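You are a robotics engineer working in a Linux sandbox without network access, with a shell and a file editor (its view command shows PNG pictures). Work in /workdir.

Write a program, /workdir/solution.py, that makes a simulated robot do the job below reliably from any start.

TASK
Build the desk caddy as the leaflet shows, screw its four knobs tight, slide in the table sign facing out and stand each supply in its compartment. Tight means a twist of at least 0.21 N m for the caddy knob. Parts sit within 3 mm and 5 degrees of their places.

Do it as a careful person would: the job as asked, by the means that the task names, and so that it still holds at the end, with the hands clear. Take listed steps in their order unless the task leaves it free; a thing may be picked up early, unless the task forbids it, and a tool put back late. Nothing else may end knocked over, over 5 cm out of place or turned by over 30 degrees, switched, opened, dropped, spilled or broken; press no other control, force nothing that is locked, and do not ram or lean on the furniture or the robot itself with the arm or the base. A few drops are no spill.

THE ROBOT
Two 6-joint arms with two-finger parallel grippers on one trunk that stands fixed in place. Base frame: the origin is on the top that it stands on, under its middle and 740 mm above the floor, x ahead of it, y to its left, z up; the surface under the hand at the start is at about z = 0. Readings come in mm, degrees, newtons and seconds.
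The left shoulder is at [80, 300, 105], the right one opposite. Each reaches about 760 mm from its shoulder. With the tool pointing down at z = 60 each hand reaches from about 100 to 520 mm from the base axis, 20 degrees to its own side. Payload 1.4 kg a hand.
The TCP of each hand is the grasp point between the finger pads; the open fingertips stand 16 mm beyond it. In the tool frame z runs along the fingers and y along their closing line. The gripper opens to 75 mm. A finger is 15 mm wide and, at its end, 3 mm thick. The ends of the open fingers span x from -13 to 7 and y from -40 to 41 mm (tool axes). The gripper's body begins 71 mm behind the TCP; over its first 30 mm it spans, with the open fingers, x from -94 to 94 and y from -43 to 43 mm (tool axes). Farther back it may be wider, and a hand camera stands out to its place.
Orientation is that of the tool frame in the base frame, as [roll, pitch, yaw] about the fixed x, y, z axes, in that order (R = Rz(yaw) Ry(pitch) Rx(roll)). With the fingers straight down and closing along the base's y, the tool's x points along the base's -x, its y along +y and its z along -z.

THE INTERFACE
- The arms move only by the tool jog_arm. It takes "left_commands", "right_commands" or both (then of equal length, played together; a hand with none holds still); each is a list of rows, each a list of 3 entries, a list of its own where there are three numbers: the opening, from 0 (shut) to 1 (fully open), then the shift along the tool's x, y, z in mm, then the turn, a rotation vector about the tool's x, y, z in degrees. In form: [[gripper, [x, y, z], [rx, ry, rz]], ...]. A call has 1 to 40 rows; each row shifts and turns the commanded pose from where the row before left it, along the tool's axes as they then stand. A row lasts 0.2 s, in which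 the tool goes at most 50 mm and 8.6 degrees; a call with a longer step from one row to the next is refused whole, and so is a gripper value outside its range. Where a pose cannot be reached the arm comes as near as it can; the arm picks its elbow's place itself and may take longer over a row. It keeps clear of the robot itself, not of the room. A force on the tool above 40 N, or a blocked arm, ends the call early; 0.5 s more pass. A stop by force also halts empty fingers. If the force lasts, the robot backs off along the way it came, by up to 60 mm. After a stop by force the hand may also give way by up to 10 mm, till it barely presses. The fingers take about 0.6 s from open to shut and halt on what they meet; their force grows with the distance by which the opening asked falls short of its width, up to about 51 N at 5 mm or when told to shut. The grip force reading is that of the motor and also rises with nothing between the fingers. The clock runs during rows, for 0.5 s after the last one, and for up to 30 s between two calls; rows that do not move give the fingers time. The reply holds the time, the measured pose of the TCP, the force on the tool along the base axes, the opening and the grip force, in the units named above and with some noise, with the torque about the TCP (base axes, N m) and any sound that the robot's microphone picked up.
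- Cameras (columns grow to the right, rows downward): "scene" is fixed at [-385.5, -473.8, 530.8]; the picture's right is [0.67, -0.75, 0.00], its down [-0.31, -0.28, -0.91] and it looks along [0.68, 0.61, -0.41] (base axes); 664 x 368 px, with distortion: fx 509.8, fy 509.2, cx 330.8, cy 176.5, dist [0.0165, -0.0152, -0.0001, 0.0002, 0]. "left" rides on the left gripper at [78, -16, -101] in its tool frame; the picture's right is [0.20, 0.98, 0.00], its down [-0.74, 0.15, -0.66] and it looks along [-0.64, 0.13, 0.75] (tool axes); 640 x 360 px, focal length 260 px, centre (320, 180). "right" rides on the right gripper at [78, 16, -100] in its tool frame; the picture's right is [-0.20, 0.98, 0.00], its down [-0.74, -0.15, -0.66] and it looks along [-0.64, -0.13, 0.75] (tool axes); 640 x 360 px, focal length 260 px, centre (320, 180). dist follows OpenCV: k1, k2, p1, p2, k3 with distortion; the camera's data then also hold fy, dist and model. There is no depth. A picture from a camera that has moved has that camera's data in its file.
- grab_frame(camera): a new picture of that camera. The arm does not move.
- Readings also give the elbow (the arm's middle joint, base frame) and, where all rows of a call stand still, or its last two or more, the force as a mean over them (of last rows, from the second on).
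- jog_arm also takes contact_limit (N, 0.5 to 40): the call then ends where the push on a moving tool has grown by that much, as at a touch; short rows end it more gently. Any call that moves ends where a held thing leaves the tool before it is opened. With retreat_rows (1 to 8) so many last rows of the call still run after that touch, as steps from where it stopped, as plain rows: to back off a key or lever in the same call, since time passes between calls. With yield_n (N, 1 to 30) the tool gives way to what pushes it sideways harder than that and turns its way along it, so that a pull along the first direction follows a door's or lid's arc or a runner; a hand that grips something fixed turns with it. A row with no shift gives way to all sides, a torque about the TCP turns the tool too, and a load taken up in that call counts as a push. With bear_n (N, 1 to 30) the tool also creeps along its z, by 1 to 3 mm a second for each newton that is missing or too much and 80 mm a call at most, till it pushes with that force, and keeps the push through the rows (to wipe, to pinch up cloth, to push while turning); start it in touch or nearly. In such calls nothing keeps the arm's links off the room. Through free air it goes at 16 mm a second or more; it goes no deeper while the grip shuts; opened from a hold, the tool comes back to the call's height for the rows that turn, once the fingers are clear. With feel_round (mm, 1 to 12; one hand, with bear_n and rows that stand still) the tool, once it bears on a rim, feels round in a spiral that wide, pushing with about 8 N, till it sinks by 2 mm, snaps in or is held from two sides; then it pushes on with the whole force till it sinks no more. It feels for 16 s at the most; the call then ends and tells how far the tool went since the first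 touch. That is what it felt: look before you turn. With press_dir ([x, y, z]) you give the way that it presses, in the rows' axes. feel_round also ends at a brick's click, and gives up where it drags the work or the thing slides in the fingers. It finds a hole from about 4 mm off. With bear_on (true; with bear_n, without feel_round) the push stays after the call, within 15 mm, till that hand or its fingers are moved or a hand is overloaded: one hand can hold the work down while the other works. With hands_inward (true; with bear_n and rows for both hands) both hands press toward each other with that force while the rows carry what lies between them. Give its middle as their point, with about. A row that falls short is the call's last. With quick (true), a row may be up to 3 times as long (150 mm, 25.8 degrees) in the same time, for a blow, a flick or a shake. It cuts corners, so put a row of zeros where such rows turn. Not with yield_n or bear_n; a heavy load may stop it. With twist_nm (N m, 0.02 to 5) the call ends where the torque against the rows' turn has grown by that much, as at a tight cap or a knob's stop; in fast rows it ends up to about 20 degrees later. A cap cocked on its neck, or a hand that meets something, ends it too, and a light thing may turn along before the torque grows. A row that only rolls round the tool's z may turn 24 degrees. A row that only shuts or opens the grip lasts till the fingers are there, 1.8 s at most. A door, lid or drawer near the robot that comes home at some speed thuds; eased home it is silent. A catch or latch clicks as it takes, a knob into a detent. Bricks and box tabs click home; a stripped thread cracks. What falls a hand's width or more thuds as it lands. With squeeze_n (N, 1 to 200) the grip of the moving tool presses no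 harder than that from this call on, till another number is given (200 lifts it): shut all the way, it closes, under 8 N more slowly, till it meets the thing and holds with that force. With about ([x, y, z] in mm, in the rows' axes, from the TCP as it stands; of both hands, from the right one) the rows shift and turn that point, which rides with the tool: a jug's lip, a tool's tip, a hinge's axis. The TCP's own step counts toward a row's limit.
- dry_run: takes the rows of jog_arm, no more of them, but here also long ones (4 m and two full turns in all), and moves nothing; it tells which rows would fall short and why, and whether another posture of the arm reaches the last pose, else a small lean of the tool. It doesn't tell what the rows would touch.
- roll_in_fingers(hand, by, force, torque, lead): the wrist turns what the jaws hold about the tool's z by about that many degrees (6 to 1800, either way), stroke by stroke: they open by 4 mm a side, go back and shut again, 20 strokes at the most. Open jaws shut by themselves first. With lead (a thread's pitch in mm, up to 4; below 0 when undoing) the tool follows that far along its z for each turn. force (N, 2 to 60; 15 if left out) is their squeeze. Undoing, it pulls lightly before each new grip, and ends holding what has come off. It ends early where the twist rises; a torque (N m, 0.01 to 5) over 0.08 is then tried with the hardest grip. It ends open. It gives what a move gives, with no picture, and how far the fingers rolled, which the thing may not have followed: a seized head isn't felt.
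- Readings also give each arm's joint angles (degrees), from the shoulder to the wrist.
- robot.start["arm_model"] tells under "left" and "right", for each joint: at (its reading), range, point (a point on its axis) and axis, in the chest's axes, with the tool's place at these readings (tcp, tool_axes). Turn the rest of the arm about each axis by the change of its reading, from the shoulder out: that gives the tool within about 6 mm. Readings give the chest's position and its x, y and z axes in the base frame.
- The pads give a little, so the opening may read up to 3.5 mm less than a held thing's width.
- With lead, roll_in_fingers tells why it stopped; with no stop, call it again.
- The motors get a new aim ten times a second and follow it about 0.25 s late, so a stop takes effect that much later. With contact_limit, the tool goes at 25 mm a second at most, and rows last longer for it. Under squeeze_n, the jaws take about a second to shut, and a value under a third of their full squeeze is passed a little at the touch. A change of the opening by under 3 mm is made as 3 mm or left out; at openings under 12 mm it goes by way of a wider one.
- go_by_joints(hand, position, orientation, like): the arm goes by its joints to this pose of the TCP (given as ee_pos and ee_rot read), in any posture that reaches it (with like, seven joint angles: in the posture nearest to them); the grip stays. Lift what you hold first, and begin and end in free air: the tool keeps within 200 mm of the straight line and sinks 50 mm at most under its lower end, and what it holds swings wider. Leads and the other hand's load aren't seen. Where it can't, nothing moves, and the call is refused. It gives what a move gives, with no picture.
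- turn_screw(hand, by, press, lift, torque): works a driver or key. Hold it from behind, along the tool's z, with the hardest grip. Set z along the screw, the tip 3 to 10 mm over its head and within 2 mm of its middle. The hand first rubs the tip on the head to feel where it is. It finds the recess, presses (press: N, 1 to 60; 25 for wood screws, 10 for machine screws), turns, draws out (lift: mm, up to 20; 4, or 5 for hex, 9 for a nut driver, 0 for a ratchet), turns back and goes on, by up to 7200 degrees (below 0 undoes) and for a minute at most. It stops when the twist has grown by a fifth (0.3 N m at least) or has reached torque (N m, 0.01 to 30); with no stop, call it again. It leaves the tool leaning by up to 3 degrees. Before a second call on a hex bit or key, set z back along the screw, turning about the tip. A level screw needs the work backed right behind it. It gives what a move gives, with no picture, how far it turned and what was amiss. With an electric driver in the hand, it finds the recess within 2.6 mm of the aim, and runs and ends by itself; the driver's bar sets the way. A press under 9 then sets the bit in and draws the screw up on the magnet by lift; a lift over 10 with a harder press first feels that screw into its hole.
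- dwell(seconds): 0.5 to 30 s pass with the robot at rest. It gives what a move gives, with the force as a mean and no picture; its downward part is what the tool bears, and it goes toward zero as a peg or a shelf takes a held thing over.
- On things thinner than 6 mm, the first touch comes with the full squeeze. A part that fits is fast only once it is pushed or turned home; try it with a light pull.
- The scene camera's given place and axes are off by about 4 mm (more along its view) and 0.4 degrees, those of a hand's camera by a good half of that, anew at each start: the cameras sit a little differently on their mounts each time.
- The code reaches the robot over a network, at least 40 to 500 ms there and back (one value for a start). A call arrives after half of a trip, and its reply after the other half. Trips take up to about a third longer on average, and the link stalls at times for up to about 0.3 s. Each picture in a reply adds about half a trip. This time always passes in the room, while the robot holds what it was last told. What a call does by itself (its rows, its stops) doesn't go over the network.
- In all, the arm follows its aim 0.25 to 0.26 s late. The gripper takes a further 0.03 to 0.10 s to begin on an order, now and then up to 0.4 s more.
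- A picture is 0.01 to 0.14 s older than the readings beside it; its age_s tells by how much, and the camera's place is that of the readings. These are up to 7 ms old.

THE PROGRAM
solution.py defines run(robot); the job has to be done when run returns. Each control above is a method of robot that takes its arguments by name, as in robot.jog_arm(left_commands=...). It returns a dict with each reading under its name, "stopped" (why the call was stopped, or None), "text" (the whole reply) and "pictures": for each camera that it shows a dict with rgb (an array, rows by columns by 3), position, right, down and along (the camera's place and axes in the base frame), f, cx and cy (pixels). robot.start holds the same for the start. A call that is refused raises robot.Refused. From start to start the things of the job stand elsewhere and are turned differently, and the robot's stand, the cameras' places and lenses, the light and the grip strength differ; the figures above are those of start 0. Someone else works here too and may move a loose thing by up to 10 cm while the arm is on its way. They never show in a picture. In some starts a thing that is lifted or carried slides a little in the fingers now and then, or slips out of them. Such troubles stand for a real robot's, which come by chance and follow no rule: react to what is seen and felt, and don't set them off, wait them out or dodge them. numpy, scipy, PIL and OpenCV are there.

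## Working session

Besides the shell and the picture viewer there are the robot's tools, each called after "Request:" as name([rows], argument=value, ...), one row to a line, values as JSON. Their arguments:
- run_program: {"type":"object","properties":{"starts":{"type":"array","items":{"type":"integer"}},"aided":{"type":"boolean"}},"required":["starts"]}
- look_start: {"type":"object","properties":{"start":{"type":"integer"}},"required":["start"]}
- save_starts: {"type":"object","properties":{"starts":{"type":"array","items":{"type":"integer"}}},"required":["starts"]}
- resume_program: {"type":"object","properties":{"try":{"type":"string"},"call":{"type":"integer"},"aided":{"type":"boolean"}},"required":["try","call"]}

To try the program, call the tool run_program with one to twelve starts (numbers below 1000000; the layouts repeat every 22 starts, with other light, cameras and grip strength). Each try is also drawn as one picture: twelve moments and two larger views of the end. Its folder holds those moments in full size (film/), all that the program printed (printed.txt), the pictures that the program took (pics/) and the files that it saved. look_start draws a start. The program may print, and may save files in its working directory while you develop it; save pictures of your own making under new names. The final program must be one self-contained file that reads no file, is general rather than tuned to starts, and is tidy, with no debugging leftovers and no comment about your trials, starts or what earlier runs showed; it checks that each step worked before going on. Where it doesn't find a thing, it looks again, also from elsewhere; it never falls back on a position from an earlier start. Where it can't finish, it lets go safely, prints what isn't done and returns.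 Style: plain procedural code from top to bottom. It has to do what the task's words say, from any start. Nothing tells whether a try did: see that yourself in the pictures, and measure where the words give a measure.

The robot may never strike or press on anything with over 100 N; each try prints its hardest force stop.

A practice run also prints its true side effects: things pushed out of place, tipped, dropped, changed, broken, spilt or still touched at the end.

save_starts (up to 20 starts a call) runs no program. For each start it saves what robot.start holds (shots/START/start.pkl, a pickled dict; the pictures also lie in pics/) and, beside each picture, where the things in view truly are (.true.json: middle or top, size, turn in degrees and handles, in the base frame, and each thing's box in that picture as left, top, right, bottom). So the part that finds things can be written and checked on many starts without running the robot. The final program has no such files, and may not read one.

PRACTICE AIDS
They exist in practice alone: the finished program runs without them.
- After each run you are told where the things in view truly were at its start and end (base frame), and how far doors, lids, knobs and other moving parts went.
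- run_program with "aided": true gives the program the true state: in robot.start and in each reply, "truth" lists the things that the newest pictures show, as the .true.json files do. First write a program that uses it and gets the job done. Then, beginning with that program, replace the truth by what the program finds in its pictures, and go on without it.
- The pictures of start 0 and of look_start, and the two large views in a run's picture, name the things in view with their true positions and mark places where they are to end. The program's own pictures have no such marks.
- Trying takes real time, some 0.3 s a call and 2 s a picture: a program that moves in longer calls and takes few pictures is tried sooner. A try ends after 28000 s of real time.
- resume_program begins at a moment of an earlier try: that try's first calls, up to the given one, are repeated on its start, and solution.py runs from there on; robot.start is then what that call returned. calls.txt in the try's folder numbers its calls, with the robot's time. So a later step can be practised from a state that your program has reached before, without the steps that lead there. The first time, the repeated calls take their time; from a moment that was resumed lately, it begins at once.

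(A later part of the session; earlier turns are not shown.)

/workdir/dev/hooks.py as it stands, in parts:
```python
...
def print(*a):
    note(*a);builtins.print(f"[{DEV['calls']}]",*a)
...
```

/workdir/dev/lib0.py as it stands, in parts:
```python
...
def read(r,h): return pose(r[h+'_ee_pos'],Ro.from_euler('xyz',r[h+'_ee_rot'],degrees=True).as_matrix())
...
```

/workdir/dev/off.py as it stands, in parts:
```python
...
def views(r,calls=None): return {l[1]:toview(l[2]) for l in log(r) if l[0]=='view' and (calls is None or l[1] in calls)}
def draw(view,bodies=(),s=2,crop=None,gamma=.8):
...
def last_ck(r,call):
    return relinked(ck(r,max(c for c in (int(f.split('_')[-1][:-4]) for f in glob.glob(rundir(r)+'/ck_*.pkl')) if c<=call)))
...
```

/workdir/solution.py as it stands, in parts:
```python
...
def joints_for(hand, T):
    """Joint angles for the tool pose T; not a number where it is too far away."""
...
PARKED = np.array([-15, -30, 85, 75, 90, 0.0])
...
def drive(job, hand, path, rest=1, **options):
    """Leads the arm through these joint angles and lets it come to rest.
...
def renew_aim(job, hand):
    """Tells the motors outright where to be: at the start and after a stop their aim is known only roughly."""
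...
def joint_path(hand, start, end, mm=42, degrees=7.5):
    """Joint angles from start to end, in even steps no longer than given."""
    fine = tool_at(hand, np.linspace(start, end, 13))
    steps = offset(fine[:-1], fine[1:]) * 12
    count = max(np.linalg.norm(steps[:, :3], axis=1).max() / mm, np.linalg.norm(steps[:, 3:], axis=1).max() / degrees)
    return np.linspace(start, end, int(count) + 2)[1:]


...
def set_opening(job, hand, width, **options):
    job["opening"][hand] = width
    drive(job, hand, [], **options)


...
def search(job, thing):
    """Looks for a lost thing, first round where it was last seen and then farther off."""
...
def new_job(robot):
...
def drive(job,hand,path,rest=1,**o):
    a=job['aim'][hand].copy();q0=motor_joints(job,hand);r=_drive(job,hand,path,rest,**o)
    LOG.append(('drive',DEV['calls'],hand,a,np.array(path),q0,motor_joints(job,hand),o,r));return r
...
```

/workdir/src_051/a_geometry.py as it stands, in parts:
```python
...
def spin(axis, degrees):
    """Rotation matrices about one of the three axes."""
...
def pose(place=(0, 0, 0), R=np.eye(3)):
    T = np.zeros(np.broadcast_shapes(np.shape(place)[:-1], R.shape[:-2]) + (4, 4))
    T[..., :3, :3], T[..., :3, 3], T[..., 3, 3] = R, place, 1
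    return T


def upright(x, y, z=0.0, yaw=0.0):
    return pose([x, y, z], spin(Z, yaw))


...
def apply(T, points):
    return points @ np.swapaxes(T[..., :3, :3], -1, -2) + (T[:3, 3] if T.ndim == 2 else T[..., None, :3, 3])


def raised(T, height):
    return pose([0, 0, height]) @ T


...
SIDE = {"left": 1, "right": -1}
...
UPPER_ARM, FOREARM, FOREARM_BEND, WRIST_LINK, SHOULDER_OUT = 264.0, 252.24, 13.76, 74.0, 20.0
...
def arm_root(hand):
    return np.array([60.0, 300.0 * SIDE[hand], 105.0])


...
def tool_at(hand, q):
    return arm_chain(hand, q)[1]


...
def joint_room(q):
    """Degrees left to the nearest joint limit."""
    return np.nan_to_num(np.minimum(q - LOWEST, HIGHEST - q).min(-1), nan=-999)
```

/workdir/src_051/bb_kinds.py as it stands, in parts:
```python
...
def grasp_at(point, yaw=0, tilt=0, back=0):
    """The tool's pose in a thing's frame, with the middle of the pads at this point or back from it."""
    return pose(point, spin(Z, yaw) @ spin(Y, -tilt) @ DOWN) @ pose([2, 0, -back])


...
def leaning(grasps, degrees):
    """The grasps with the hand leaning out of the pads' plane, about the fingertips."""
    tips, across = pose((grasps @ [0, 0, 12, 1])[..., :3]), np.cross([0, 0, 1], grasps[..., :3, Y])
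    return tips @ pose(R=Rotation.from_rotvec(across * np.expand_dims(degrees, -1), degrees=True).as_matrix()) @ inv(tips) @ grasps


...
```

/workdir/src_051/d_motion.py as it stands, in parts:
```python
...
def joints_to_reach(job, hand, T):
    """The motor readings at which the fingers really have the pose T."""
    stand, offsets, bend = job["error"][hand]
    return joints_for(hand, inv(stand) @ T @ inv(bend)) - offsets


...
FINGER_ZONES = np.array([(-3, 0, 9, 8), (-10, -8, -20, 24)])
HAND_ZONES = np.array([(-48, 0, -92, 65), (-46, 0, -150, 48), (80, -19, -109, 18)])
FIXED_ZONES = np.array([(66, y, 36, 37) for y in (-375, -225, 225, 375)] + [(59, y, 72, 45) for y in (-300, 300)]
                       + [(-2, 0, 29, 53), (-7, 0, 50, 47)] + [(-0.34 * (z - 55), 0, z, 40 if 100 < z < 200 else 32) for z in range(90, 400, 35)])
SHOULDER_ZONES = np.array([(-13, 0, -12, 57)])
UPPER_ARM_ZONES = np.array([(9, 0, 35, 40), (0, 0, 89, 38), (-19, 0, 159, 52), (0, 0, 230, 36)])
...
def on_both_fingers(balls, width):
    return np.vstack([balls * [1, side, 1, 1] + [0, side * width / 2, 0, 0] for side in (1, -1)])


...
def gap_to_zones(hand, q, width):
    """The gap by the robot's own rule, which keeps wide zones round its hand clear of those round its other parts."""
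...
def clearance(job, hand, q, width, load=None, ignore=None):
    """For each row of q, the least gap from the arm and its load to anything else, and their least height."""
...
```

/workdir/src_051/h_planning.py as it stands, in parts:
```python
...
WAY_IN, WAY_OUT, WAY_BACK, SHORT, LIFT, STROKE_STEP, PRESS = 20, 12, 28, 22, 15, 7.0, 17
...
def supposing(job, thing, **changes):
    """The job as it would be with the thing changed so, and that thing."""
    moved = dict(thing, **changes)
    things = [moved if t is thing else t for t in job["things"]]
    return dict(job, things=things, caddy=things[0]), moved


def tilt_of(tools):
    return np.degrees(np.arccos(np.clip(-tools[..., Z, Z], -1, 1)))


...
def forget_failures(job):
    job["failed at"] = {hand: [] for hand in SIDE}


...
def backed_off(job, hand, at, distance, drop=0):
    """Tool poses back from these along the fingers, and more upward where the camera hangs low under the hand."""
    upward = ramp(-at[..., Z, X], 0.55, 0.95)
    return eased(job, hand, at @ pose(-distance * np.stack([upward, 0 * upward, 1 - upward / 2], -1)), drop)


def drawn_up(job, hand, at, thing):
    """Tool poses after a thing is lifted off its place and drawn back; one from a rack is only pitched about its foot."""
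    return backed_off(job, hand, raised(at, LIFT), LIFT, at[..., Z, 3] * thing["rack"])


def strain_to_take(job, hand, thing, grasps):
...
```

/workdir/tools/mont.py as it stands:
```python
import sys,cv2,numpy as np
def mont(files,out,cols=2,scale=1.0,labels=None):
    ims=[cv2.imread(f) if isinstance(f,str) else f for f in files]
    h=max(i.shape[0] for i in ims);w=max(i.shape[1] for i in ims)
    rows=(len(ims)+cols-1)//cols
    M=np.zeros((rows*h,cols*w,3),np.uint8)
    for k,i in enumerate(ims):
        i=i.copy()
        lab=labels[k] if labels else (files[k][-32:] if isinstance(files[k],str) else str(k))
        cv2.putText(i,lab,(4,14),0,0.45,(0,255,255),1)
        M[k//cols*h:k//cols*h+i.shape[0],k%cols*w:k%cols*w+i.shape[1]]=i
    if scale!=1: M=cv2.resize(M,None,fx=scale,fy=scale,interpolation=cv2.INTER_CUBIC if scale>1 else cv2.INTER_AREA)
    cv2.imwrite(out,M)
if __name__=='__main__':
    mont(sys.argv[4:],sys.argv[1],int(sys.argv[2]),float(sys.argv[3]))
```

View /workdir/v/v1.png

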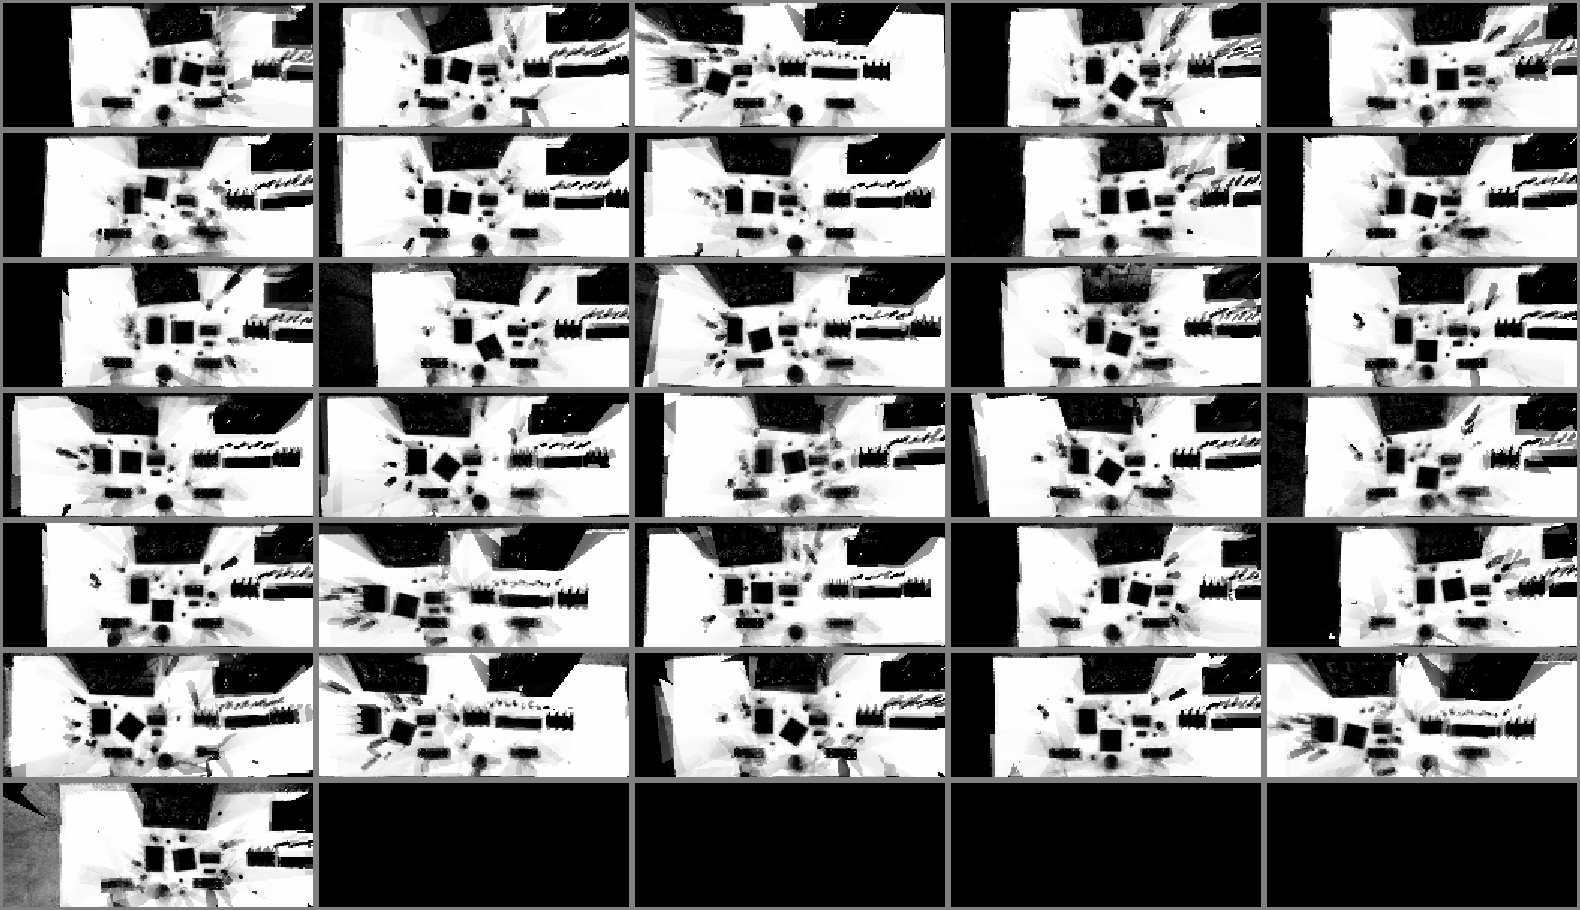

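```bash
cd /workdir && for d in runs/*_start{18,238,282,326,240,284,328,416}; do [ -f $d/notes.txt ] && { echo == $d; grep "choice.*table sign\|Trouble.*sign" $d/notes.txt | cut -c1-120 | head -6; tail -2 $d/printed.txt | cut -c1-100; }; done 2>/dev/null; grep -n "SIGN\|def plate_grasps\|def plate_kind" -A1 src/bb_kinds.py | head -40; sed -n 1,60p src/bb_kinds.py
```

```text
== runs/037_start238
[1737] Trouble: the caddy is nowhere to be seen
[1755] Not done: glue bottle, crayon tube, glue stick, pencil tube, table sign, knob, knob
== runs/040_start282
[1244] Trouble: no hand can turn the knob
[1250] Not done: glue bottle, crayon tube, glue stick, pencil tube, table sign, knob
== runs/044_start326
[1566 2679s] choice build left table sign 24.92 [  0.   -58.45] 0.0
[1570 2685s] choice build left table sign 32.89 [  0.   -58.45] 0.0
[1584 2710s] choice build left table sign 13.58 [  0.   -58.45] 0.0
[1587 2718s] choice build left table sign 9.99 [  0.   -58.45] 0.0
[1921] Trouble: the pencil tube does not sit in the fingers as it should
[1971] The caddy is built and filled.
== runs/037_start240
[1250 1925s] Trouble: no hand can bring the table sign to its seat
[1251 1940s] Trouble: no hand can bring the table sign to its seat
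[1252 1959s] Trouble: no hand can bring the table sign to its seat
[1268 2014s] Trouble: no hand can bring the table sign to its seat
[1294 2097s] choice build right table sign 6.01 34.0 [  0.   -58.45] 0.0
[1304 2100s] choice build right table sign 6.02 30.27 [  0.   -58.45] 0.0
[1339] Trouble: the table sign is not where it was
[1344] Not done: glue bottle, crayon tube, glue stick, pencil tube, table sign
== runs/040_start284
[1294 2049s] choice build right table sign 32.89 [  0.   -58.45] 0.0
[1395 2234s] Trouble: the table sign does not go in
[1396 2235s] Trouble: no hand can bring the table sign to its seat
[1397 2237s] Trouble: no hand can bring the table sign to its seat
[1398 2240s] choice relay right table sign 29.96 [ 137.03 -303.9 ] -88.61
[1454 2328s] choice build right table sign 29.12 [  0.   -58.45] 0.0
[1802] Trouble: a pose is out of reach
[1829] The caddy is built and filled.
== runs/048_start284
[439] Trouble: the crayon tube is not where it was
[484] Not done: glue bottle, glue stick, pencil tube, red wall, yellow wall, green wall, blue wall, 
== runs/044_start328
[1222 2265s] choice build right table sign 28.14 [  0.   -58.45] 0.0
[1232 2281s] Trouble: the hand does not settle over the table sign
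[1233 2283s] choice build right table sign 28.14 [  0.   -58.45] 0.0
[1241 2293s] Trouble: the hand does not settle over the table sign
[1242 2294s] choice build right table sign 28.14 [  0.   -58.45] 0.0
[1250 2304s] Trouble: the hand does not settle over the table sign
[1521] Trouble: the crayon tube is nowhere to be seen
[1668] The caddy is built and filled.
== runs/051_start416
[184] Trouble: stopped in row 15 (left hand): the arm was blocked
[190] Not done: glue bottle, crayon tube, glue stick, pencil tube, red wall, yellow wall, green wall
106:SIGNS = [kind("table sign", SIGN, [(x, 0, z) for x in (0, -17, 17) for z in (42, 28)],
107-              [grasp_at([0, 0, 34], yaw, tilt, 17) @ pose([-4, 0, 0]) for yaw in (0, 180) for tilt in (-15, 0, 15, 30)]
--
115:STEPS = [POSTS, WALLS, LOWERS, UPPERS, KNOBS, SIGNS] + [[supply] for supply in SUPPLIES]
116:KINDS = SUPPLIES + WALLS + UPPERS + LOWERS + SIGNS + POSTS + KNOBS
117-
# ---------------------------------------------------------------- the parts and supplies

def grasp_at(point, yaw=0, tilt=0, back=0):
    """The tool's pose in a thing's frame, with the middle of the pads at this point or back from it."""
    return pose(point, spin(Z, yaw) @ spin(Y, -tilt) @ DOWN) @ pose([2, 0, -back])


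def grasps_round(height, step, tilts=(-55, -45, -30, -15, 0, 15, 30, 45, 55, 62)):
    return [grasp_at([0, 0, height], yaw, tilt, 9 * (abs(tilt) > 40)) for yaw in range(0, 360, step) for tilt in tilts]


def leaning(grasps, degrees):
    """The grasps with the hand leaning out of the pads' plane, about the fingertips."""
    tips, across = pose((grasps @ [0, 0, 12, 1])[..., :3]), np.cross([0, 0, 1], grasps[..., :3, Y])
    return tips @ pose(R=Rotation.from_rotvec(across * np.expand_dims(degrees, -1), degrees=True).as_matrix()) @ inv(tips) @ grasps


def is_round(thing):
    return len(thing["model"]["low"]) == 0


def flattened(thing, grasps):
    """The grasps as they are once the thing has turned to lie flat between the pads."""
    grasps = leaning(grasps, np.degrees(np.arcsin(grasps[..., Z, Y])))
    turn = 0.0 if is_round(thing) else wrap(np.degrees(np.arctan2(grasps[..., Y, Y], grasps[..., X, Y])), 90)
    return pose(R=spin(Z, -turn)) @ grasps


def askew(thing, grasps):
    """By how many degrees the thing has to turn between the closing pads."""
    return np.degrees(np.linalg.norm((grasps - flattened(thing, grasps))[..., :3, Y], axis=-1))


def grasps_across(height, xs=(0,), y=0, centred=False):
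    """Grasps by the faces of a plate; a centred one has the fingers' broad part in the middle, not their pads."""
    return [upright(x, y, 0, yaw) @ grasp_at([(0.32 * tilt - 9.9) * centred, 0, height], 0, tilt)
            for x in xs for yaw in (0, 180) for tilt in ((10, 20, 30) if centred else (-15, 0, 10, 20, 30))]


def kind(name, model, marks, grasps, thickness, seats, entry, count=1, look_alike=1,
         rack=False, topples=False, handles=(), squeeze=200, steepest=35, swing=(), release=0, slack=1.8, margin=0):
    """What is known about one kind of thing.

    marks are points inside it, and look_alike counts the turns at which it looks much the same.
    It is found standing, in a rack or by itself, or, if it topples, also on its side, to be turned by an overhand grasp.
    seats are its places in the caddy; it begins to go in at entry above them and is let go within slack of release.
    There the hand may tilt by steepest and must be able to turn by swing.
    handles are grasps by which it can move the caddy once it is built in.
    A hand that passes it keeps off by margin more than usual.
    """
    rests = [pose([0, 0, RACK_FLOOR * rack])] + [pose([0, 0, thickness / 2], spin(Y, 90))] * topples
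    return dict(name=name, model=model, marks=np.array(marks, float), colours=set(model["colours"]) - {OTHER},
                grasps=np.array(grasps), overhand=np.array(grasps_round(marks[0][Z] - 5, 180, (-104, -90, -76, 76, 90, 104))),
                thickness=thickness, seats=np.array(seats), entry=entry, count=count,
                signs=np.zeros(look_alike), rack=rack, rests=rests, handles=np.array(handles),
                squeeze=squeeze, steepest=steepest, swing=swing, release=release, slack=slack, margin=margin,
                standoff=model["bounds"][1][Z] - grasps[0][Z, 3] + 42)


def centred(thing, rest):
```

```bash
cd /workdir && cat > dev/y5.py <<'E'
exec(open('/workdir/dev/off.py').read())
job=last_ck(sys.argv[1],int(sys.argv[2]));forget_failures(job);job['troubles']=0
s=[t for t in job['things'] if t['name']=='table sign'][0]
if len(sys.argv)>3:
    for t in job['things']:
        if t['state']=='loose' and t is not s: t['state']='lost'
print(s['pose'][:3,3],len(s['grasps']))
for hand in SIDE:
    c=strain_to_take(job,hand,s,s['grasps']);at=s['pose']@s['grasps']
    tools=np.stack([at,backed_off(job,hand,at,s['standoff']),backed_off(job,hand,at,SHORT+5),drawn_up(job,hand,at,s)],1)
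    q=joints_to_reach(job,hand,tools);room=joint_room(q)
    print(hand)
    for k in np.argsort(-np.nan_to_num(room,nan=-99).min(1)):
        if room[k].min()>-3:
            print(' ',k,'tilt',tilt_of(at[k]).round(0),'z',at[k,:3,Z],'x',at[k,:3,X],'room',room[k].round(0),'zones',gap_to_zones(hand,q[k],s['thickness']+WAY_IN).round(0),'clear',clearance(supposing(job,s,margin=-3)[0],hand,q[k],s['thickness']+WAY_IN)[0].round(0),c[k].round(1))
E
python3 dev/y5.py 051_start414 1081 bare | cut -c1-220 | head -60
```

```text
[138.87 294.73   5.  ] 176
left
  89 tilt 40.0 z [-0.08  0.64 -0.76] x [0.07 0.77 0.64] room [8. 6. 6. 6.] zones [ 0. 13.  6. -4.] clear [-2. 11.  4. -6.] inf
  82 tilt 34.0 z [-0.08  0.56 -0.82] x [0.06 0.83 0.56] room [7. 6. 6. 6.] zones [-1. 12.  5. -5.] clear [-3. 10.  3. -7.] inf
  171 tilt 40.0 z [-0.08 -0.64 -0.76] x [ 0.06 -0.77  0.64] room [7. 6. 6. 6.] zones [ 2. 15. 10. -2.] clear [-0. 13.  8. -4.] inf
  88 tilt 40.0 z [ 0.    0.64 -0.77] x [0.01 0.77 0.64] room [7. 6. 7. 6.] zones [-12.   7.  -2.  -5.] clear [-14.   5.  -4.  -7.] inf
  90 tilt 41.0 z [-0.15  0.64 -0.75] x [0.14 0.77 0.63] room [9. 6. 7. 6.] zones [ 2. 17.  9. -5.] clear [-0. 15.  7. -7.] inf
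  75 tilt 29.0 z [-0.09  0.47 -0.88] x [0.06 0.88 0.47] room [6. 6. 7. 6.] zones [-2. 11.  4. -7.] clear [-4.  9.  2. -9.] inf
  170 tilt 41.0 z [-0.16 -0.64 -0.75] x [ 0.13 -0.77  0.63] room [8. 6. 6. 6.] zones [ 4. 18. 12. -2.] clear [ 2. 16. 10. -4.] inf
  83 tilt 36.0 z [-0.17  0.56 -0.81] x [0.12 0.83 0.55] room [8. 6. 6. 6.] zones [ 1. 16.  8. -5.] clear [-1. 14.  6. -7.] inf
  164 tilt 34.0 z [-0.09 -0.56 -0.82] x [ 0.05 -0.83  0.56] room [6. 7. 7. 6.] zones [ 1. 14.  7. -4.] clear [-1. 12.  5. -6.] inf
  87 tilt 40.0 z [ 0.08  0.64 -0.76] x [-0.06  0.77  0.64] room [6. 6. 7. 6.] zones [-23.  -5. -13. -13.] clear [-25.  -7. -15. -15.] inf
  163 tilt 36.0 z [-0.18 -0.56 -0.81] x [ 0.11 -0.83  0.55] room [7. 6. 6. 6.] zones [ 3. 16. 11. -2.] clear [ 1. 14.  9. -4.] inf
  81 tilt 34.0 z [ 0.    0.56 -0.83] x [0.01 0.83 0.56] room [6. 6. 7. 6.] zones [-9.  8. -1. -4.] clear [-11.   6.  -3.  -6.] inf
  172 tilt 40.0 z [-0.   -0.64 -0.77] x [-0.01 -0.77  0.64] room [6. 7. 7. 6.] zones [-1. 13.  7. -2.] clear [-3. 11.  5. -4.] inf
  34 tilt 41.0 z [-0.15  0.64 -0.75] x [0.14 0.77 0.63] room [7. 5. 6. 6.] zones [-4. 10.  3. -9.] clear [ -6.   8.   1. -11.] inf
  33 tilt 40.0 z [-0.08  0.64 -0.76] x [0.07 0.77 0.64] room [5. 6. 6. 6.] zones [ -5.   7.   0. -11.] clear [ -7.   5.  -2. -13.] inf
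  114 tilt 41.0 z [-0.16 -0.64 -0.75] x [ 0.13 -0.77  0.63] room [5. 5. 6. 6.] zones [-0. 12.  6. -4.] clear [-2. 10.  4. -6.] inf
  76 tilt 30.0 z [-0.18  0.47 -0.86] x [0.1  0.88 0.46] room [7. 5. 6. 5.] zones [-0. 15.  7. -3.] clear [-2. 13.  5. -5.] inf
  68 tilt 23.0 z [-0.09  0.38 -0.92] x [0.05 0.93 0.37] room [5. 6. 7. 6.] zones [-3. 10.  2. -4.] clear [-5.  8. -0. -6.] inf
  156 tilt 30.0 z [-0.19 -0.47 -0.86] x [ 0.09 -0.88  0.46] room [6. 5. 6. 5.] zones [ 2. 15.  9. -1.] clear [-0. 13.  7. -3.] inf
  27 tilt 36.0 z [-0.17  0.56 -0.81] x [0.12 0.83 0.55] room [6. 5. 6. 5.] zones [-4.  9.  2. -8.] clear [ -6.   7.   0. -10.] inf
  157 tilt 29.0 z [-0.1  -0.47 -0.88] x [ 0.04 -0.88  0.47] room [5. 6. 7. 6.] zones [-0. 12.  5. -4.] clear [-2. 10.  3. -6.] inf
  107 tilt 36.0 z [-0.18 -0.56 -0.81] x [ 0.11 -0.83  0.55] room [5. 5. 6. 5.] zones [-1. 11.  5. -4.] clear [-3.  9.  3. -6.] inf
  86 tilt 41.0 z [ 0.16  0.64 -0.75] x [-0.13  0.77  0.63] room [5. 7. 8. 6.] zones [-31. -15. -21. -22.] clear [-33. -17. -23. -24.] inf
  169 tilt 43.0 z [-0.24 -0.64 -0.73] x [ 0.19 -0.77  0.61] room [9. 5. 6. 5.] zones [ 5. 20. 14.  1.] clear [ 3. 18. 12. -1.] inf
  69 tilt 25.0 z [-0.19  0.38 -0.91] x [0.08 0.93 0.37] room [7. 5. 6. 5.] zones [-1. 13.  6. -1.] clear [-3. 11.  4. -3.] inf
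  26 tilt 34.0 z [-0.08  0.56 -0.82] x [0.06 0.83 0.56] room [5. 6. 6. 6.] zones [ -6.   6.  -1. -11.] clear [ -8.   4.  -3. -13.] inf
  91 tilt 43.0 z [-0.23  0.64 -0.73] x [0.2  0.76 0.61] room [10.  5.  6.  5.] zones [ 3. 20. 13. -2.] clear [ 1. 18. 11. -4.] inf
  74 tilt 28.0 z [ 0.    0.47 -0.88] x [0.01 0.88 0.47] room [5. 7. 7. 6.] zones [-5.  6. -0. -6.] clear [-7.  4. -2. -8.] inf
  173 tilt 40.0 z [ 0.08 -0.64 -0.76] x [-0.07 -0.77  0.64] room [4. 6. 7. 6.] zones [-5.  9.  4. -3.] clear [-7.  7.  2. -5.] inf
  165 tilt 34.0 z [-0.   -0.56 -0.83] x [-0.01 -0.83  0.56] room [4. 6. 7. 6.] zones [-0. 10.  4. -4.] clear [-2.  8.  2. -6.] inf
  20 tilt 30.0 z [-0.18  0.47 -0.86] x [0.1  0.88 0.46] room [5. 4. 6. 5.] zones [-5.  9.  2. -6.] clear [-7.  7.  0. -8.] inf
  84 tilt 38.0 z [-0.25  0.56 -0.79] x [0.18 0.83 0.53] room [9. 4. 6. 5.] zones [ 3. 19. 11. -1.] clear [ 1. 17.  9. -3.] inf
  80 tilt 34.0 z [ 0.09  0.56 -0.82] x [-0.05  0.83  0.56] room [4. 6. 7. 6.] zones [-21.  -4. -13. -12.] clear [-23.  -6. -15. -14.] inf
  62 tilt 41.0 z [-0.15  0.64 -0.75] x [0.14 0.77 0.63] room [4. 5. 6. 5.] zones [ -8.   5.  -2. -10.] clear [-10.   3.  -4. -12.] inf
  162 tilt 38.0 z [-0.26 -0.56 -0.79] x [ 0.17 -0.83  0.53] room [8. 4. 6. 5.] zones [ 4. 19. 13.  1.] clear [ 2. 17. 11. -1.] inf
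  149 tilt 25.0 z [-0.2  -0.37 -0.91] x [ 0.07 -0.93  0.37] room [6. 4. 6. 5.] zones [ 1. 13.  8.  2.] clear [-1. 11.  6. -0.] inf
  113 tilt 43.0 z [-0.24 -0.64 -0.73] x [ 0.19 -0.77  0.61] room [7. 4. 6. 5.] zones [ 1. 15. 10. -1.] clear [-1. 13.  8. -3.] inf
  35 tilt 43.0 z [-0.23  0.64 -0.73] x [0.2  0.76 0.61] room [8. 4. 6. 5.] zones [-2. 13.  7. -5.] clear [-4. 11.  5. -7.] inf
  32 tilt 40.0 z [ 0.    0.64 -0.77] x [0.01 0.77 0.64] room [4. 6. 7. 6.] zones [-12.   4.  -5. -11.] clear [-14.   2.  -7. -13.] inf
  115 tilt 40.0 z [-0.08 -0.64 -0.76] x [ 0.06 -0.77  0.64] room [4. 6. 7. 6.] zones [-2. 10.  3. -7.] clear [-4.  8.  1. -9.] inf
  150 tilt 23.0 z [-0.1  -0.37 -0.92] x [ 0.03 -0.93  0.37] room [4. 5. 7. 5.] zones [-2. 10.  4. -2.] clear [-4.  8.  2. -4.] inf
  100 tilt 30.0 z [-0.19 -0.47 -0.86] x [ 0.09 -0.88  0.46] room [5. 4. 6. 4.] zones [-2. 10.  4. -2.] clear [-4.  8.  2. -4.] inf
  19 tilt 29.0 z [-0.09  0.47 -0.88] x [0.06 0.88 0.47] room [4. 5. 6. 5.] zones [ -7.   5.  -3. -10.] clear [ -9.   3.  -5. -12.] inf
  77 tilt 33.0 z [-0.27  0.47 -0.84] x [0.15 0.88 0.45] room [9. 4. 6. 4.] zones [ 2. 18. 12. -1.] clear [-0. 16. 10. -3.] inf
  141 tilt 43.0 z [-0.24 -0.64 -0.73] x [ 0.19 -0.77  0.61] room [5. 4. 6. 4.] zones [-2. 11.  6. -3.] clear [-4.  9.  4. -5.] inf
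  63 tilt 43.0 z [-0.23  0.64 -0.73] x [0.2  0.76 0.61] room [6. 4. 6. 4.] zones [-6.  8.  3. -7.] clear [-8.  6.  1. -9.] inf
  55 tilt 36.0 z [-0.17  0.56 -0.81] x [0.12 0.83 0.55] room [4. 4. 6. 4.] zones [-8.  4. -2. -9.] clear [-10.   2.  -4. -11.] inf
  85 tilt 43.0 z [ 0.24  0.64 -0.73] x [-0.19  0.77  0.61] room [4. 7. 8. 6.] zones [-33. -21. -25. -27.] clear [-35. -23. -27. -29.] inf
  28 tilt 38.0 z [-0.25  0.56 -0.79] x [0.18 0.83 0.53] room [7. 4. 6. 4.] zones [-3. 13.  7. -4.] clear [-5. 11.  5. -6.] inf
  155 tilt 33.0 z [-0.28 -0.47 -0.84] x [ 0.14 -0.88  0.45] room [8. 4. 6. 4.] zones [ 4. 18. 13.  3.] clear [ 2. 16. 11.  1.] 4.8
  106 tilt 38.0 z [-0.26 -0.56 -0.79] x [ 0.17 -0.83  0.53] room [6. 4. 6. 4.] zones [ 0. 14.  9. -1.] clear [-2. 12.  7. -3.] inf
  67 tilt 22.0 z [ 0.    0.37 -0.93] x [0.01 0.93 0.37] room [4. 6. 7. 6.] zones [-6.  4. -3. -5.] clear [-8.  2. -5. -7.] inf
  108 tilt 34.0 z [-0.09 -0.56 -0.82] x [ 0.05 -0.83  0.56] room [4. 6. 6. 6.] zones [-3.  8.  1. -7.] clear [-5.  6. -1. -9.] inf
  48 tilt 30.0 z [-0.18  0.47 -0.86] x [0.1  0.88 0.46] room [4. 4. 6. 4.] zones [-9.  4. -1. -8.] clear [-11.   2.  -3. -10.] inf
  13 tilt 25.0 z [-0.19  0.38 -0.91] x [0.08 0.93 0.37] room [5. 4. 6. 4.] zones [-6.  8.  2. -4.] clear [-8.  6. -0. -6.] inf
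  158 tilt 28.0 z [-0.   -0.47 -0.88] x [-0.01 -0.88  0.47] room [4. 6. 7. 6.] zones [-2.  7.  2. -5.] clear [-4.  5. -0. -7.] inf
  174 tilt 41.0 z [ 0.15 -0.64 -0.75] x [-0.14 -0.77  0.63] room [4. 6. 8. 6.] zones [-8.  5.  1. -3.] clear [-10.   3.  -1.  -5.] inf
  12 tilt 23.0 z [-0.09  0.38 -0.92] x [0.05 0.93 0.37] room [3. 5. 6. 5.] zones [-8.  4. -4. -7.] clear [-10.   2.  -6.  -9.] inf
```

```bash
cd /workdir && sed -n 104,112p src/bb_kinds.py; grep -n "SIGN\b\|def rack\|RACK" src/b_models.py src/g_finding.py src/e_looking.py | head -20; grep -n "def rack_model" -A10 src/*.py; sed -n '/^LOWEST/,/^def tool_at/p' src/a_geometry.py | head -50; python3 dev/y5.py 051_start414 1081 bare | cut -c1-200 | sed -n '/^right/,$p' | head -14
```

```text
              [upright(x, y, RIM + 0.6, turn) for x, y in CORNERS for turn in range(0, 360, 15)], 7.4,
              count=4, steepest=5, swing=(-25, -50, -75, -100))]
SIGNS = [kind("table sign", SIGN, [(x, 0, z) for x in (0, -17, 17) for z in (42, 28)],
              [grasp_at([0, 0, 34], yaw, tilt, 17) @ pose([-4, 0, 0]) for yaw in (0, 180) for tilt in (-15, 0, 15, 30)]
              + [leaning(upright(0, 0, 0, yaw) @ grasp_at([x, 0, 41], 0, tilt, 16), lean)
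                 for yaw in (0, 180) for x in (0, -12, 12) for tilt in (-22, -28, -34, -40) for lean in range(-18, 19, 6)], 3,
              [upright(0, -58.45, 38)], 34.3, look_alike=2, rack=True, steepest=42, release=4)]
SUPPLIES = [supply_kind("glue bottle", BOTTLE, TEAL, 82, 25, 25),
            supply_kind("crayon tube", CRAYONS, ORANGE, 88, -25, -25),
src/b_models.py:96:SIGN = make_model([(-24, 24, -1.4, 1.5, 0, 50, WOOD), (-23, 23, -1.5, -1.4, 1, 37, WHITE), (-23, 23, -1.5, -1.4, 37, 49, BLACK)], step=2.0)
src/g_finding.py:85:        scores *= ramp(agreement(views, poses, RACK_MARKS, [BROWN]), -0.1, 0.5)
LOWEST = np.array([-148, -88, 29, -88, 2, -118.0])
HIGHEST = np.array([173, 118, 147, 88, 178, 118.0])
UPPER_ARM, FOREARM, FOREARM_BEND, WRIST_LINK, SHOULDER_OUT = 264.0, 252.24, 13.76, 74.0, 20.0
WRIST_IN_TOOL = np.array([-44.0, 0.0, -166.3])


def arm_root(hand):
    return np.array([60.0, 300.0 * SIDE[hand], 105.0])


def arm_chain(hand, q):
    """Shoulder, elbow and the two wrist joints at the joint angles q, and the tool's pose."""
    q = np.moveaxis(np.asarray(q, float), -1, 0)
    swing, pitch = spin(Z, -SIDE[hand] * q[0]), q[1] + q[2] + q[3] - 180
    joints = [arm_root(hand) + SHOULDER_OUT * swing[..., X]]
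    for length, angle in ((UPPER_ARM, q[1]), (FOREARM, q[1] + q[2] - FOREARM_BEND), (-WRIST_LINK, pitch)):
        joints.append(joints[-1] + length * (swing @ spin(Y, angle))[..., Z])
    R = swing @ spin(Y, pitch) @ spin(X, SIDE[hand] * (q[4] - 90)) @ spin(Z, SIDE[hand] * q[5]) @ DOWN
    return joints, pose(joints[-1] - R @ WRIST_IN_TOOL, R)


def tool_at(hand, q):
right
```

```bash
cd /workdir && python3 - <<'E'
exec(open('/workdir/dev/off.py').read())
V=views('051_start414',range(1084,1100))
ims=[draw(V[c],s=1) for c in sorted(V)]
print(sorted(V))
while len(ims)%2: ims.append(0*ims[0])
cv2.imwrite('v/v1.png',np.vstack([np.hstack(ims[k:k+2]) for k in range(0,len(ims),2)]))
E
```

```text
[1084, 1087, 1089, 1091, 1095]
```

View /workdir/v/v1.png

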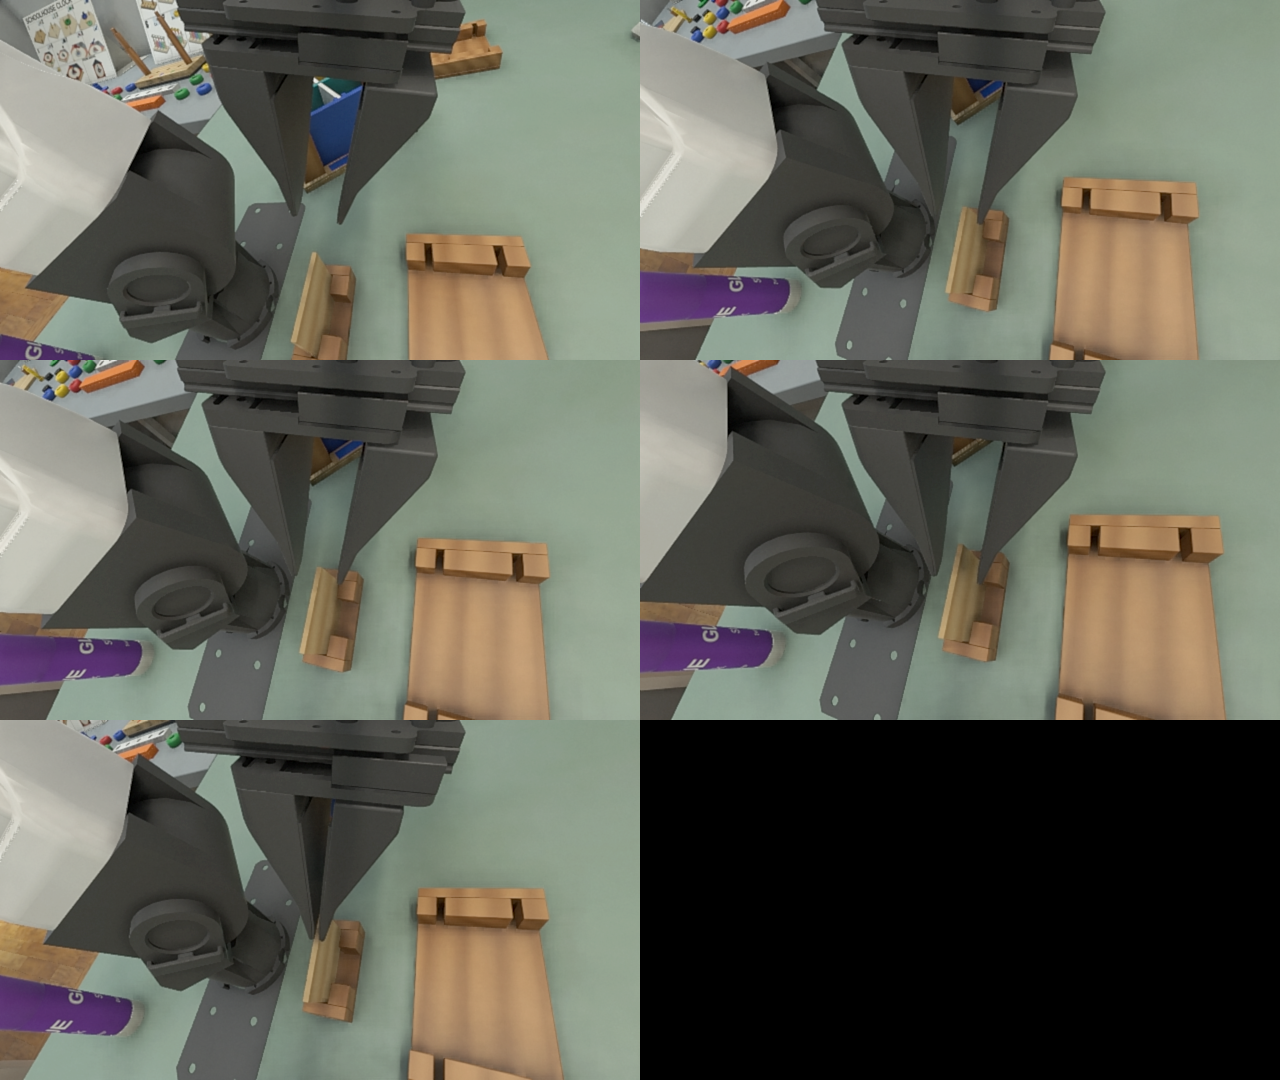

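```bash
cd /workdir && cat > dev/y6.py <<'E'
exec(open('/workdir/dev/off.py').read())
def zterms(hand,q,width):
    own = np.vstack([on_both_fingers(FINGER_ZONES, width), HAND_ZONES * [1, SIDE[hand], 1, 1]])
    c = apply(tool_at(hand, q), own[:, :3]);out=[(3*(150.5+.23*q[1]-q[2]),'elbow',0,0)]
    sh = pose(arm_root(hand), spin(Z, -SIDE[hand] * q[0])) @ pose([SHOULDER_OUT, 0, 0])
    for nm,fr,zs in (('fixed',np.eye(4),FIXED_ZONES),('sh',sh,SHOULDER_ZONES),('ua',sh@pose(R=spin(Y,q[1])),UPPER_ARM_ZONES)):
        d=np.linalg.norm(c[:,None]-apply(fr,zs[:,:3])[None],axis=2)-own[:,3:]-zs[:,3];i,j=np.unravel_index(d.argmin(),d.shape);out.append((d.min(),nm,int(i),int(j)))
    return [(round(float(o[0])),)+o[1:] for o in sorted(out)[:3]]
if __name__=='__main__':
    job=last_ck(sys.argv[1],int(sys.argv[2]));hand=sys.argv[3]
    s=[t for t in job['things'] if t['name']=='table sign'][0];print(s['pose'][:3,3],job['error'][hand][1])
    for lean in (0,6,-6,12,-12):
      for yaw in (0,180):
        best=[]
        for tilt in range(-70,71,5):
            for x in (-16,0,16):
                g=leaning(upright(0,0,0,yaw)@grasp_at([x,0,41],0,tilt,16),lean);at=s['pose']@g
                T=np.array([at,raised(at,8),raised(at,16)]);q=joints_to_reach(job,hand,T)
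                r=joint_room(q);z=np.r_[gap_to_zones(hand,q[:1],18),gap_to_zones(hand,q[1:],3)]
                best.append((np.nan_to_num(min(r.min(),z.min()),nan=-99),tilt,x,r,z,q))
        best.sort(key=lambda b:-b[0])
        for b in best[:2]: print('lean',lean,'yaw',yaw,'m',round(b[0],1),'tilt',b[1],'x',b[2],'room',b[3].round(0),'zones',b[4].round(0),b[5][2].round(0),zterms(hand,b[5][0],18)[:2],zterms(hand,b[5][2],3)[:2])
E
python3 dev/y6.py 051_start414 1081 left | cut -c1-250; grep -n "RACK" src/*.py | cut -c1-170
```

```text
[138.87 294.73   5.  ] [ 0.32  0.46 -0.66  2.88  1.61 -0.3 ]
lean 0 yaw 0 m -7.2 tilt -30 x 16 room [6. 7. 8.] zones [-6. -6. -7.] [ 64. -12. 139.  79. 100. -23.] [(-6, 'ua', 6, 1), (0, 'sh', 3, 0)] [(-7, 'sh', 1, 0), (-3, 'ua', 6, 1)]
lean 0 yaw 0 m -8.1 tilt -25 x 16 room [5. 6. 8.] zones [-3. -7. -8.] [ 62. -18. 139.  79.  99. -26.] [(-3, 'ua', 6, 1), (-1, 'sh', 3, 0)] [(-8, 'sh', 1, 0), (1, 'ua', 6, 1)]
lean 0 yaw 180 m -3.0 tilt -40 x 16 room [6. 7. 8.] zones [ 0. -1. -3.] [-67.  -3. 139.  80.  74.  19.] [(0, 'fixed', 4, 3), (5, 'sh', 1, 0)] [(-3, 'sh', 3, 0), (11, 'fixed', 4, 3)]
lean 0 yaw 180 m -3.5 tilt -45 x 16 room [7. 8. 8.] zones [-3. -0. -2.] [-68.   2. 138.  80.  73.  17.] [(-3, 'fixed', 4, 3), (7, 'sh', 1, 0)] [(-2, 'sh', 3, 0), (6, 'fixed', 4, 3)]
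lean 6 yaw 0 m -3.2 tilt -45 x 16 room [9. 9. 7.] zones [-2. -1. -3.] [ 65.   5. 136.  81. 101. -22.] [(-2, 'ua', 6, 1), (-1, 'fixed', 4, 2)] [(-3, 'sh', 1, 0), (2, 'ua', 6, 1)]
lean 6 yaw 0 m -3.9 tilt -40 x 16 room [ 9. 10.  8.] zones [ 0. -2. -4.] [ 64.   0. 136.  80. 100. -24.] [(0, 'ua', 6, 1), (3, 'fixed', 4, 2)] [(-4, 'sh', 1, 0), (4, 'ua', 6, 1)]
lean 6 yaw 180 m -4.2 tilt -40 x 16 room [5. 6. 7.] zones [-3. -3. -4.] [-70.  -4. 140.  79.  72.  13.] [(-3, 'fixed', 4, 3), (4, 'sh', 1, 0)] [(-4, 'sh', 3, 0), (8, 'fixed', 4, 3)]
lean 6 yaw 180 m -5.4 tilt -35 x 16 room [4. 5. 7.] zones [ 1. -4. -5.] [-69. -10. 140.  79.  72.  15.] [(1, 'fixed', 4, 3), (2, 'sh', 1, 0)] [(-5, 'sh', 3, 0), (8, 'ua', 4, 0)]
lean -6 yaw 0 m -12.3 tilt -20 x 16 room [2. 4. 6.] zones [-12. -11. -11.] [ 65. -25. 141.  78. 101. -22.] [(-12, 'ua', 6, 1), (-5, 'sh', 3, 0)] [(-11, 'sh', 1, 0), (-9, 'ua', 6, 1)]
lean -6 yaw 0 m -12.5 tilt -15 x 16 room [2. 3. 5.] zones [ -7. -12. -13.] [ 63. -31. 142.  78. 100. -25.] [(-7, 'ua', 6, 1), (-6, 'sh', 3, 0)] [(-13, 'sh', 1, 0), (-4, 'ua', 6, 1)]
lean -6 yaw 180 m -1.0 tilt -45 x 16 room [8. 9. 7.] zones [-1.  1. -1.] [-65.   3. 137.  81.  75.  23.] [(-1, 'fixed', 4, 3), (8, 'sh', 1, 0)] [(-1, 'sh', 3, 0), (8, 'fixed', 4, 3)]
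lean -6 yaw 180 m -1.7 tilt -40 x 16 room [7. 8. 8.] zones [ 3. -0. -2.] [-64.  -2. 138.  80.  76.  25.] [(3, 'fixed', 4, 3), (7, 'sh', 1, 0)] [(-2, 'sh', 3, 0), (13, 'ua', 4, 0)]
lean 12 yaw 0 m -2.0 tilt -45 x 16 room [10.  8.  6.] zones [ 1. -0. -2.] [ 63.   7. 135.  82.  99. -27.] [(1, 'fixed', 4, 2), (7, 'sh', 3, 0)] [(-2, 'sh', 1, 0), (10, 'fixed', 4, 2)]
lean 12 yaw 0 m -2.4 tilt -40 x 16 room [10.  9.  7.] zones [ 6. -1. -2.] [ 61.   2. 135.  81.  98. -30.] [(6, 'fixed', 4, 2), (6, 'sh', 3, 0)] [(-2, 'sh', 1, 0), (15, 'ua', 6, 1)]
lean 12 yaw 180 m -6.4 tilt -40 x 16 room [4. 5. 6.] zones [-6. -4. -5.] [-74.  -5. 141.  79.  69.   6.] [(-6, 'fixed', 4, 3), (2, 'ua', 6, 1)] [(-5, 'sh', 3, 0), (5, 'fixed', 4, 3)]
lean 12 yaw 180 m -6.7 tilt -35 x 16 room [3. 4. 6.] zones [-3. -5. -7.] [-74. -11. 141.  79.  70.   8.] [(-3, 'fixed', 4, 3), (1, 'sh', 1, 0)] [(-7, 'sh', 3, 0), (6, 'ua', 4, 0)]
lean -12 yaw 0 m -14.3 tilt -70 x 16 room [8. 7. 5.] zones [-14. -14. -13.] [ 72.  31. 133.  83. 109.   5.] [(-14, 'fixed', 4, 2), (-12, 'ua', 6, 1)] [(-13, 'fixed', 4, 2), (-13, 'ua', 6, 1)]
lean -12 yaw 0 m -16.6 tilt -65 x 16 room [10.  8.  6.] zones [-16. -17. -16.] [ 73.  25. 134.  82. 109.   3.] [(-16, 'ua', 6, 1), (-14, 'fixed', 4, 2)] [(-16, 'ua', 6, 1), (-11, 'fixed', 4, 2)]
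lean -12 yaw 180 m 0.1 tilt -45 x 16 room [9. 9. 7.] zones [1. 2. 0.] [-63.   5. 136.  81.  77.  29.] [(1, 'fixed', 4, 3), (9, 'sh', 1, 0)] [(0, 'sh', 3, 0), (10, 'fixed', 4, 3)]
lean -12 yaw 180 m -0.4 tilt -40 x 16 room [9. 9. 7.] zones [ 6.  1. -0.] [-60.   0. 136.  81.  78.  31.] [(6, 'fixed', 4, 3), (8, 'sh', 1, 0)] [(0, 'sh', 3, 0), (15, 'ua', 4, 0)]
src/bb_kinds.py:51:    rests = [pose([0, 0, RACK_FLOOR * rack])] + [pose([0, 0, thickness / 2], spin(Y, 90))] * topples
src/bb_kinds.py:68:    return dict(model=make_model([(-reach, reach, -14, 14, -RACK_FLOOR, 13, BROWN)], step=20), pose=plate["pose"], margin=0)
src/bb_kinds.py:87:RACK_FLOOR = 5.0
src/bb_kinds.py:88:RACK_MARKS = [(x, y, 4) for x in (-22, 0, 22) for y in (-8, 8)]
src/g_finding.py:85:        scores *= ramp(agreement(views, poses, RACK_MARKS, [BROWN]), -0.1, 0.5)
```

```bash
cd /workdir && cat > dev/m4.py <<'E'
import re,itertools
def main(robot):
    job=new_job(robot);hand='left'
    P=upright(140,295,5,-90)
    def tool(yaw,lean,tilt,x,lift,out): return pose([out,0,lift])@P@leaning(upright(0,0,0,yaw)@grasp_at([x,0,41],0,tilt,16),lean)
    def sense(yaw): return yaw
    res=[]
    renew_aim(job,hand)
    for yaw in (180,0):
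        set_opening(job,hand,23)
        drive(job,hand,joint_path(hand,job['aim'][hand],PARKED))
        q=joints_for(hand,tool(yaw,0,-40,12,120,90));print(q)
        drive(job,hand,joint_path(hand,job['aim'][hand],q))
        job['aim known'][hand]=False;renew_aim(job,hand)
        T0=tool_at(hand,job['aim'][hand])
        for lean,tilt,x,lift,width in itertools.product((0,-6) if yaw else (0,6),(-25,-33,-40,-47),(0,16),(0,8,16),(3,15,23)):
            if (lift==0)!=(width>3): continue
            outs=[20]+list(np.arange(19,-19.5,-1.0))
            Ts=np.array([T0]+[tool(yaw,lean,tilt,x,lift,o) for o in outs])
            rows=[[width/75,s[:3].tolist(),s[3:].tolist()] for s in map(offset,Ts[:-1],Ts[1:])]
            t=robot.dry_run(left_commands=rows)['text']
            m=re.search(r'\(row (\d+): ([^;]*)',t);k=int(m.group(1)) if m else None
            Q=joints_for(hand,Ts[1:]);z=gap_to_zones(hand,Q,width);r=joint_room(Q)
            res.append((yaw,lean,tilt,x,lift,width,k,Q,t))
            print(yaw,lean,tilt,x,lift,width,'->',None if k is None else (outs[k-1],round(float(z[k-1]),1),round(float(r[k-1]),1),m.group(2)[:40]))
    pickle.dump(res,open('probe.pkl','wb'))
E
cat tools/build.py; python3 tools/build.py dev/m4.py; tail -25 solution.py
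```

```text
import sys,glob,zlib,base64
# build.py [dev/exp.py [RUNDIR CALL]]  -> solution.py ; without arguments the clean final file
src=''.join(open(f).read() for f in sorted(glob.glob('/workdir/src/*.py')))
if len(sys.argv)>1:
    src+='\n'+open('/workdir/dev/hooks.py').read()
    if len(sys.argv)>2:
        d=glob.glob(f'/workdir/runs/{sys.argv[2]}*')[0]
        src+=f"\nSTATE_CALL={sys.argv[3]}\nSTATE='{base64.b64encode(zlib.compress(open(f'{d}/ck_{sys.argv[3]}.pkl','rb').read())).decode()}'\n"
    else: src+='\nSTATE=None\n'
    src+=open(sys.argv[1]).read()
    src+='''
def run(robot):
    try: main(robot)
    except Exception: traceback.print_exc(file=__import__('sys').stdout)
    finally: finish()
'''
else:
    import re
    src=re.sub(r'(?m)^ *(note|checkpoint)\(.*\n','',src).rstrip()+'\n'
compile(src,'solution.py','exec');open('/workdir/solution.py','w').write(src);print(len(src.splitlines()),'lines')
2484 lines
    res=[]
    renew_aim(job,hand)
    for yaw in (180,0):
        set_opening(job,hand,23)
        drive(job,hand,joint_path(hand,job['aim'][hand],PARKED))
        q=joints_for(hand,tool(yaw,0,-40,12,120,90));print(q)
        drive(job,hand,joint_path(hand,job['aim'][hand],q))
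        job['aim known'][hand]=False;renew_aim(job,hand)
        T0=tool_at(hand,job['aim'][hand])
        for lean,tilt,x,lift,width in itertools.product((0,-6) if yaw else (0,6),(-25,-33,-40,-47),(0,16),(0,8,16),(3,15,23)):
            if (lift==0)!=(width>3): continue
            outs=[20]+list(np.arange(19,-19.5,-1.0))
            Ts=np.array([T0]+[tool(yaw,lean,tilt,x,lift,o) for o in outs])
            rows=[[width/75,s[:3].tolist(),s[3:].tolist()] for s in map(offset,Ts[:-1],Ts[1:])]
            t=robot.dry_run(left_commands=rows)['text']
            m=re.search(r'\(row (\d+): ([^;]*)',t);k=int(m.group(1)) if m else None
            Q=joints_for(hand,Ts[1:]);z=gap_to_zones(hand,Q,width);r=joint_room(Q)
            res.append((yaw,lean,tilt,x,lift,width,k,Q,t))
            print(yaw,lean,tilt,x,lift,width,'->',None if k is None else (outs[k-1],round(float(z[k-1]),1),round(float(r[k-1]),1),m.group(2)[:40]))
    pickle.dump(res,open('probe.pkl','wb'))

def run(robot):
    try: main(robot)
    except Exception: traceback.print_exc(file=__import__('sys').stdout)
    finally: finish()
```

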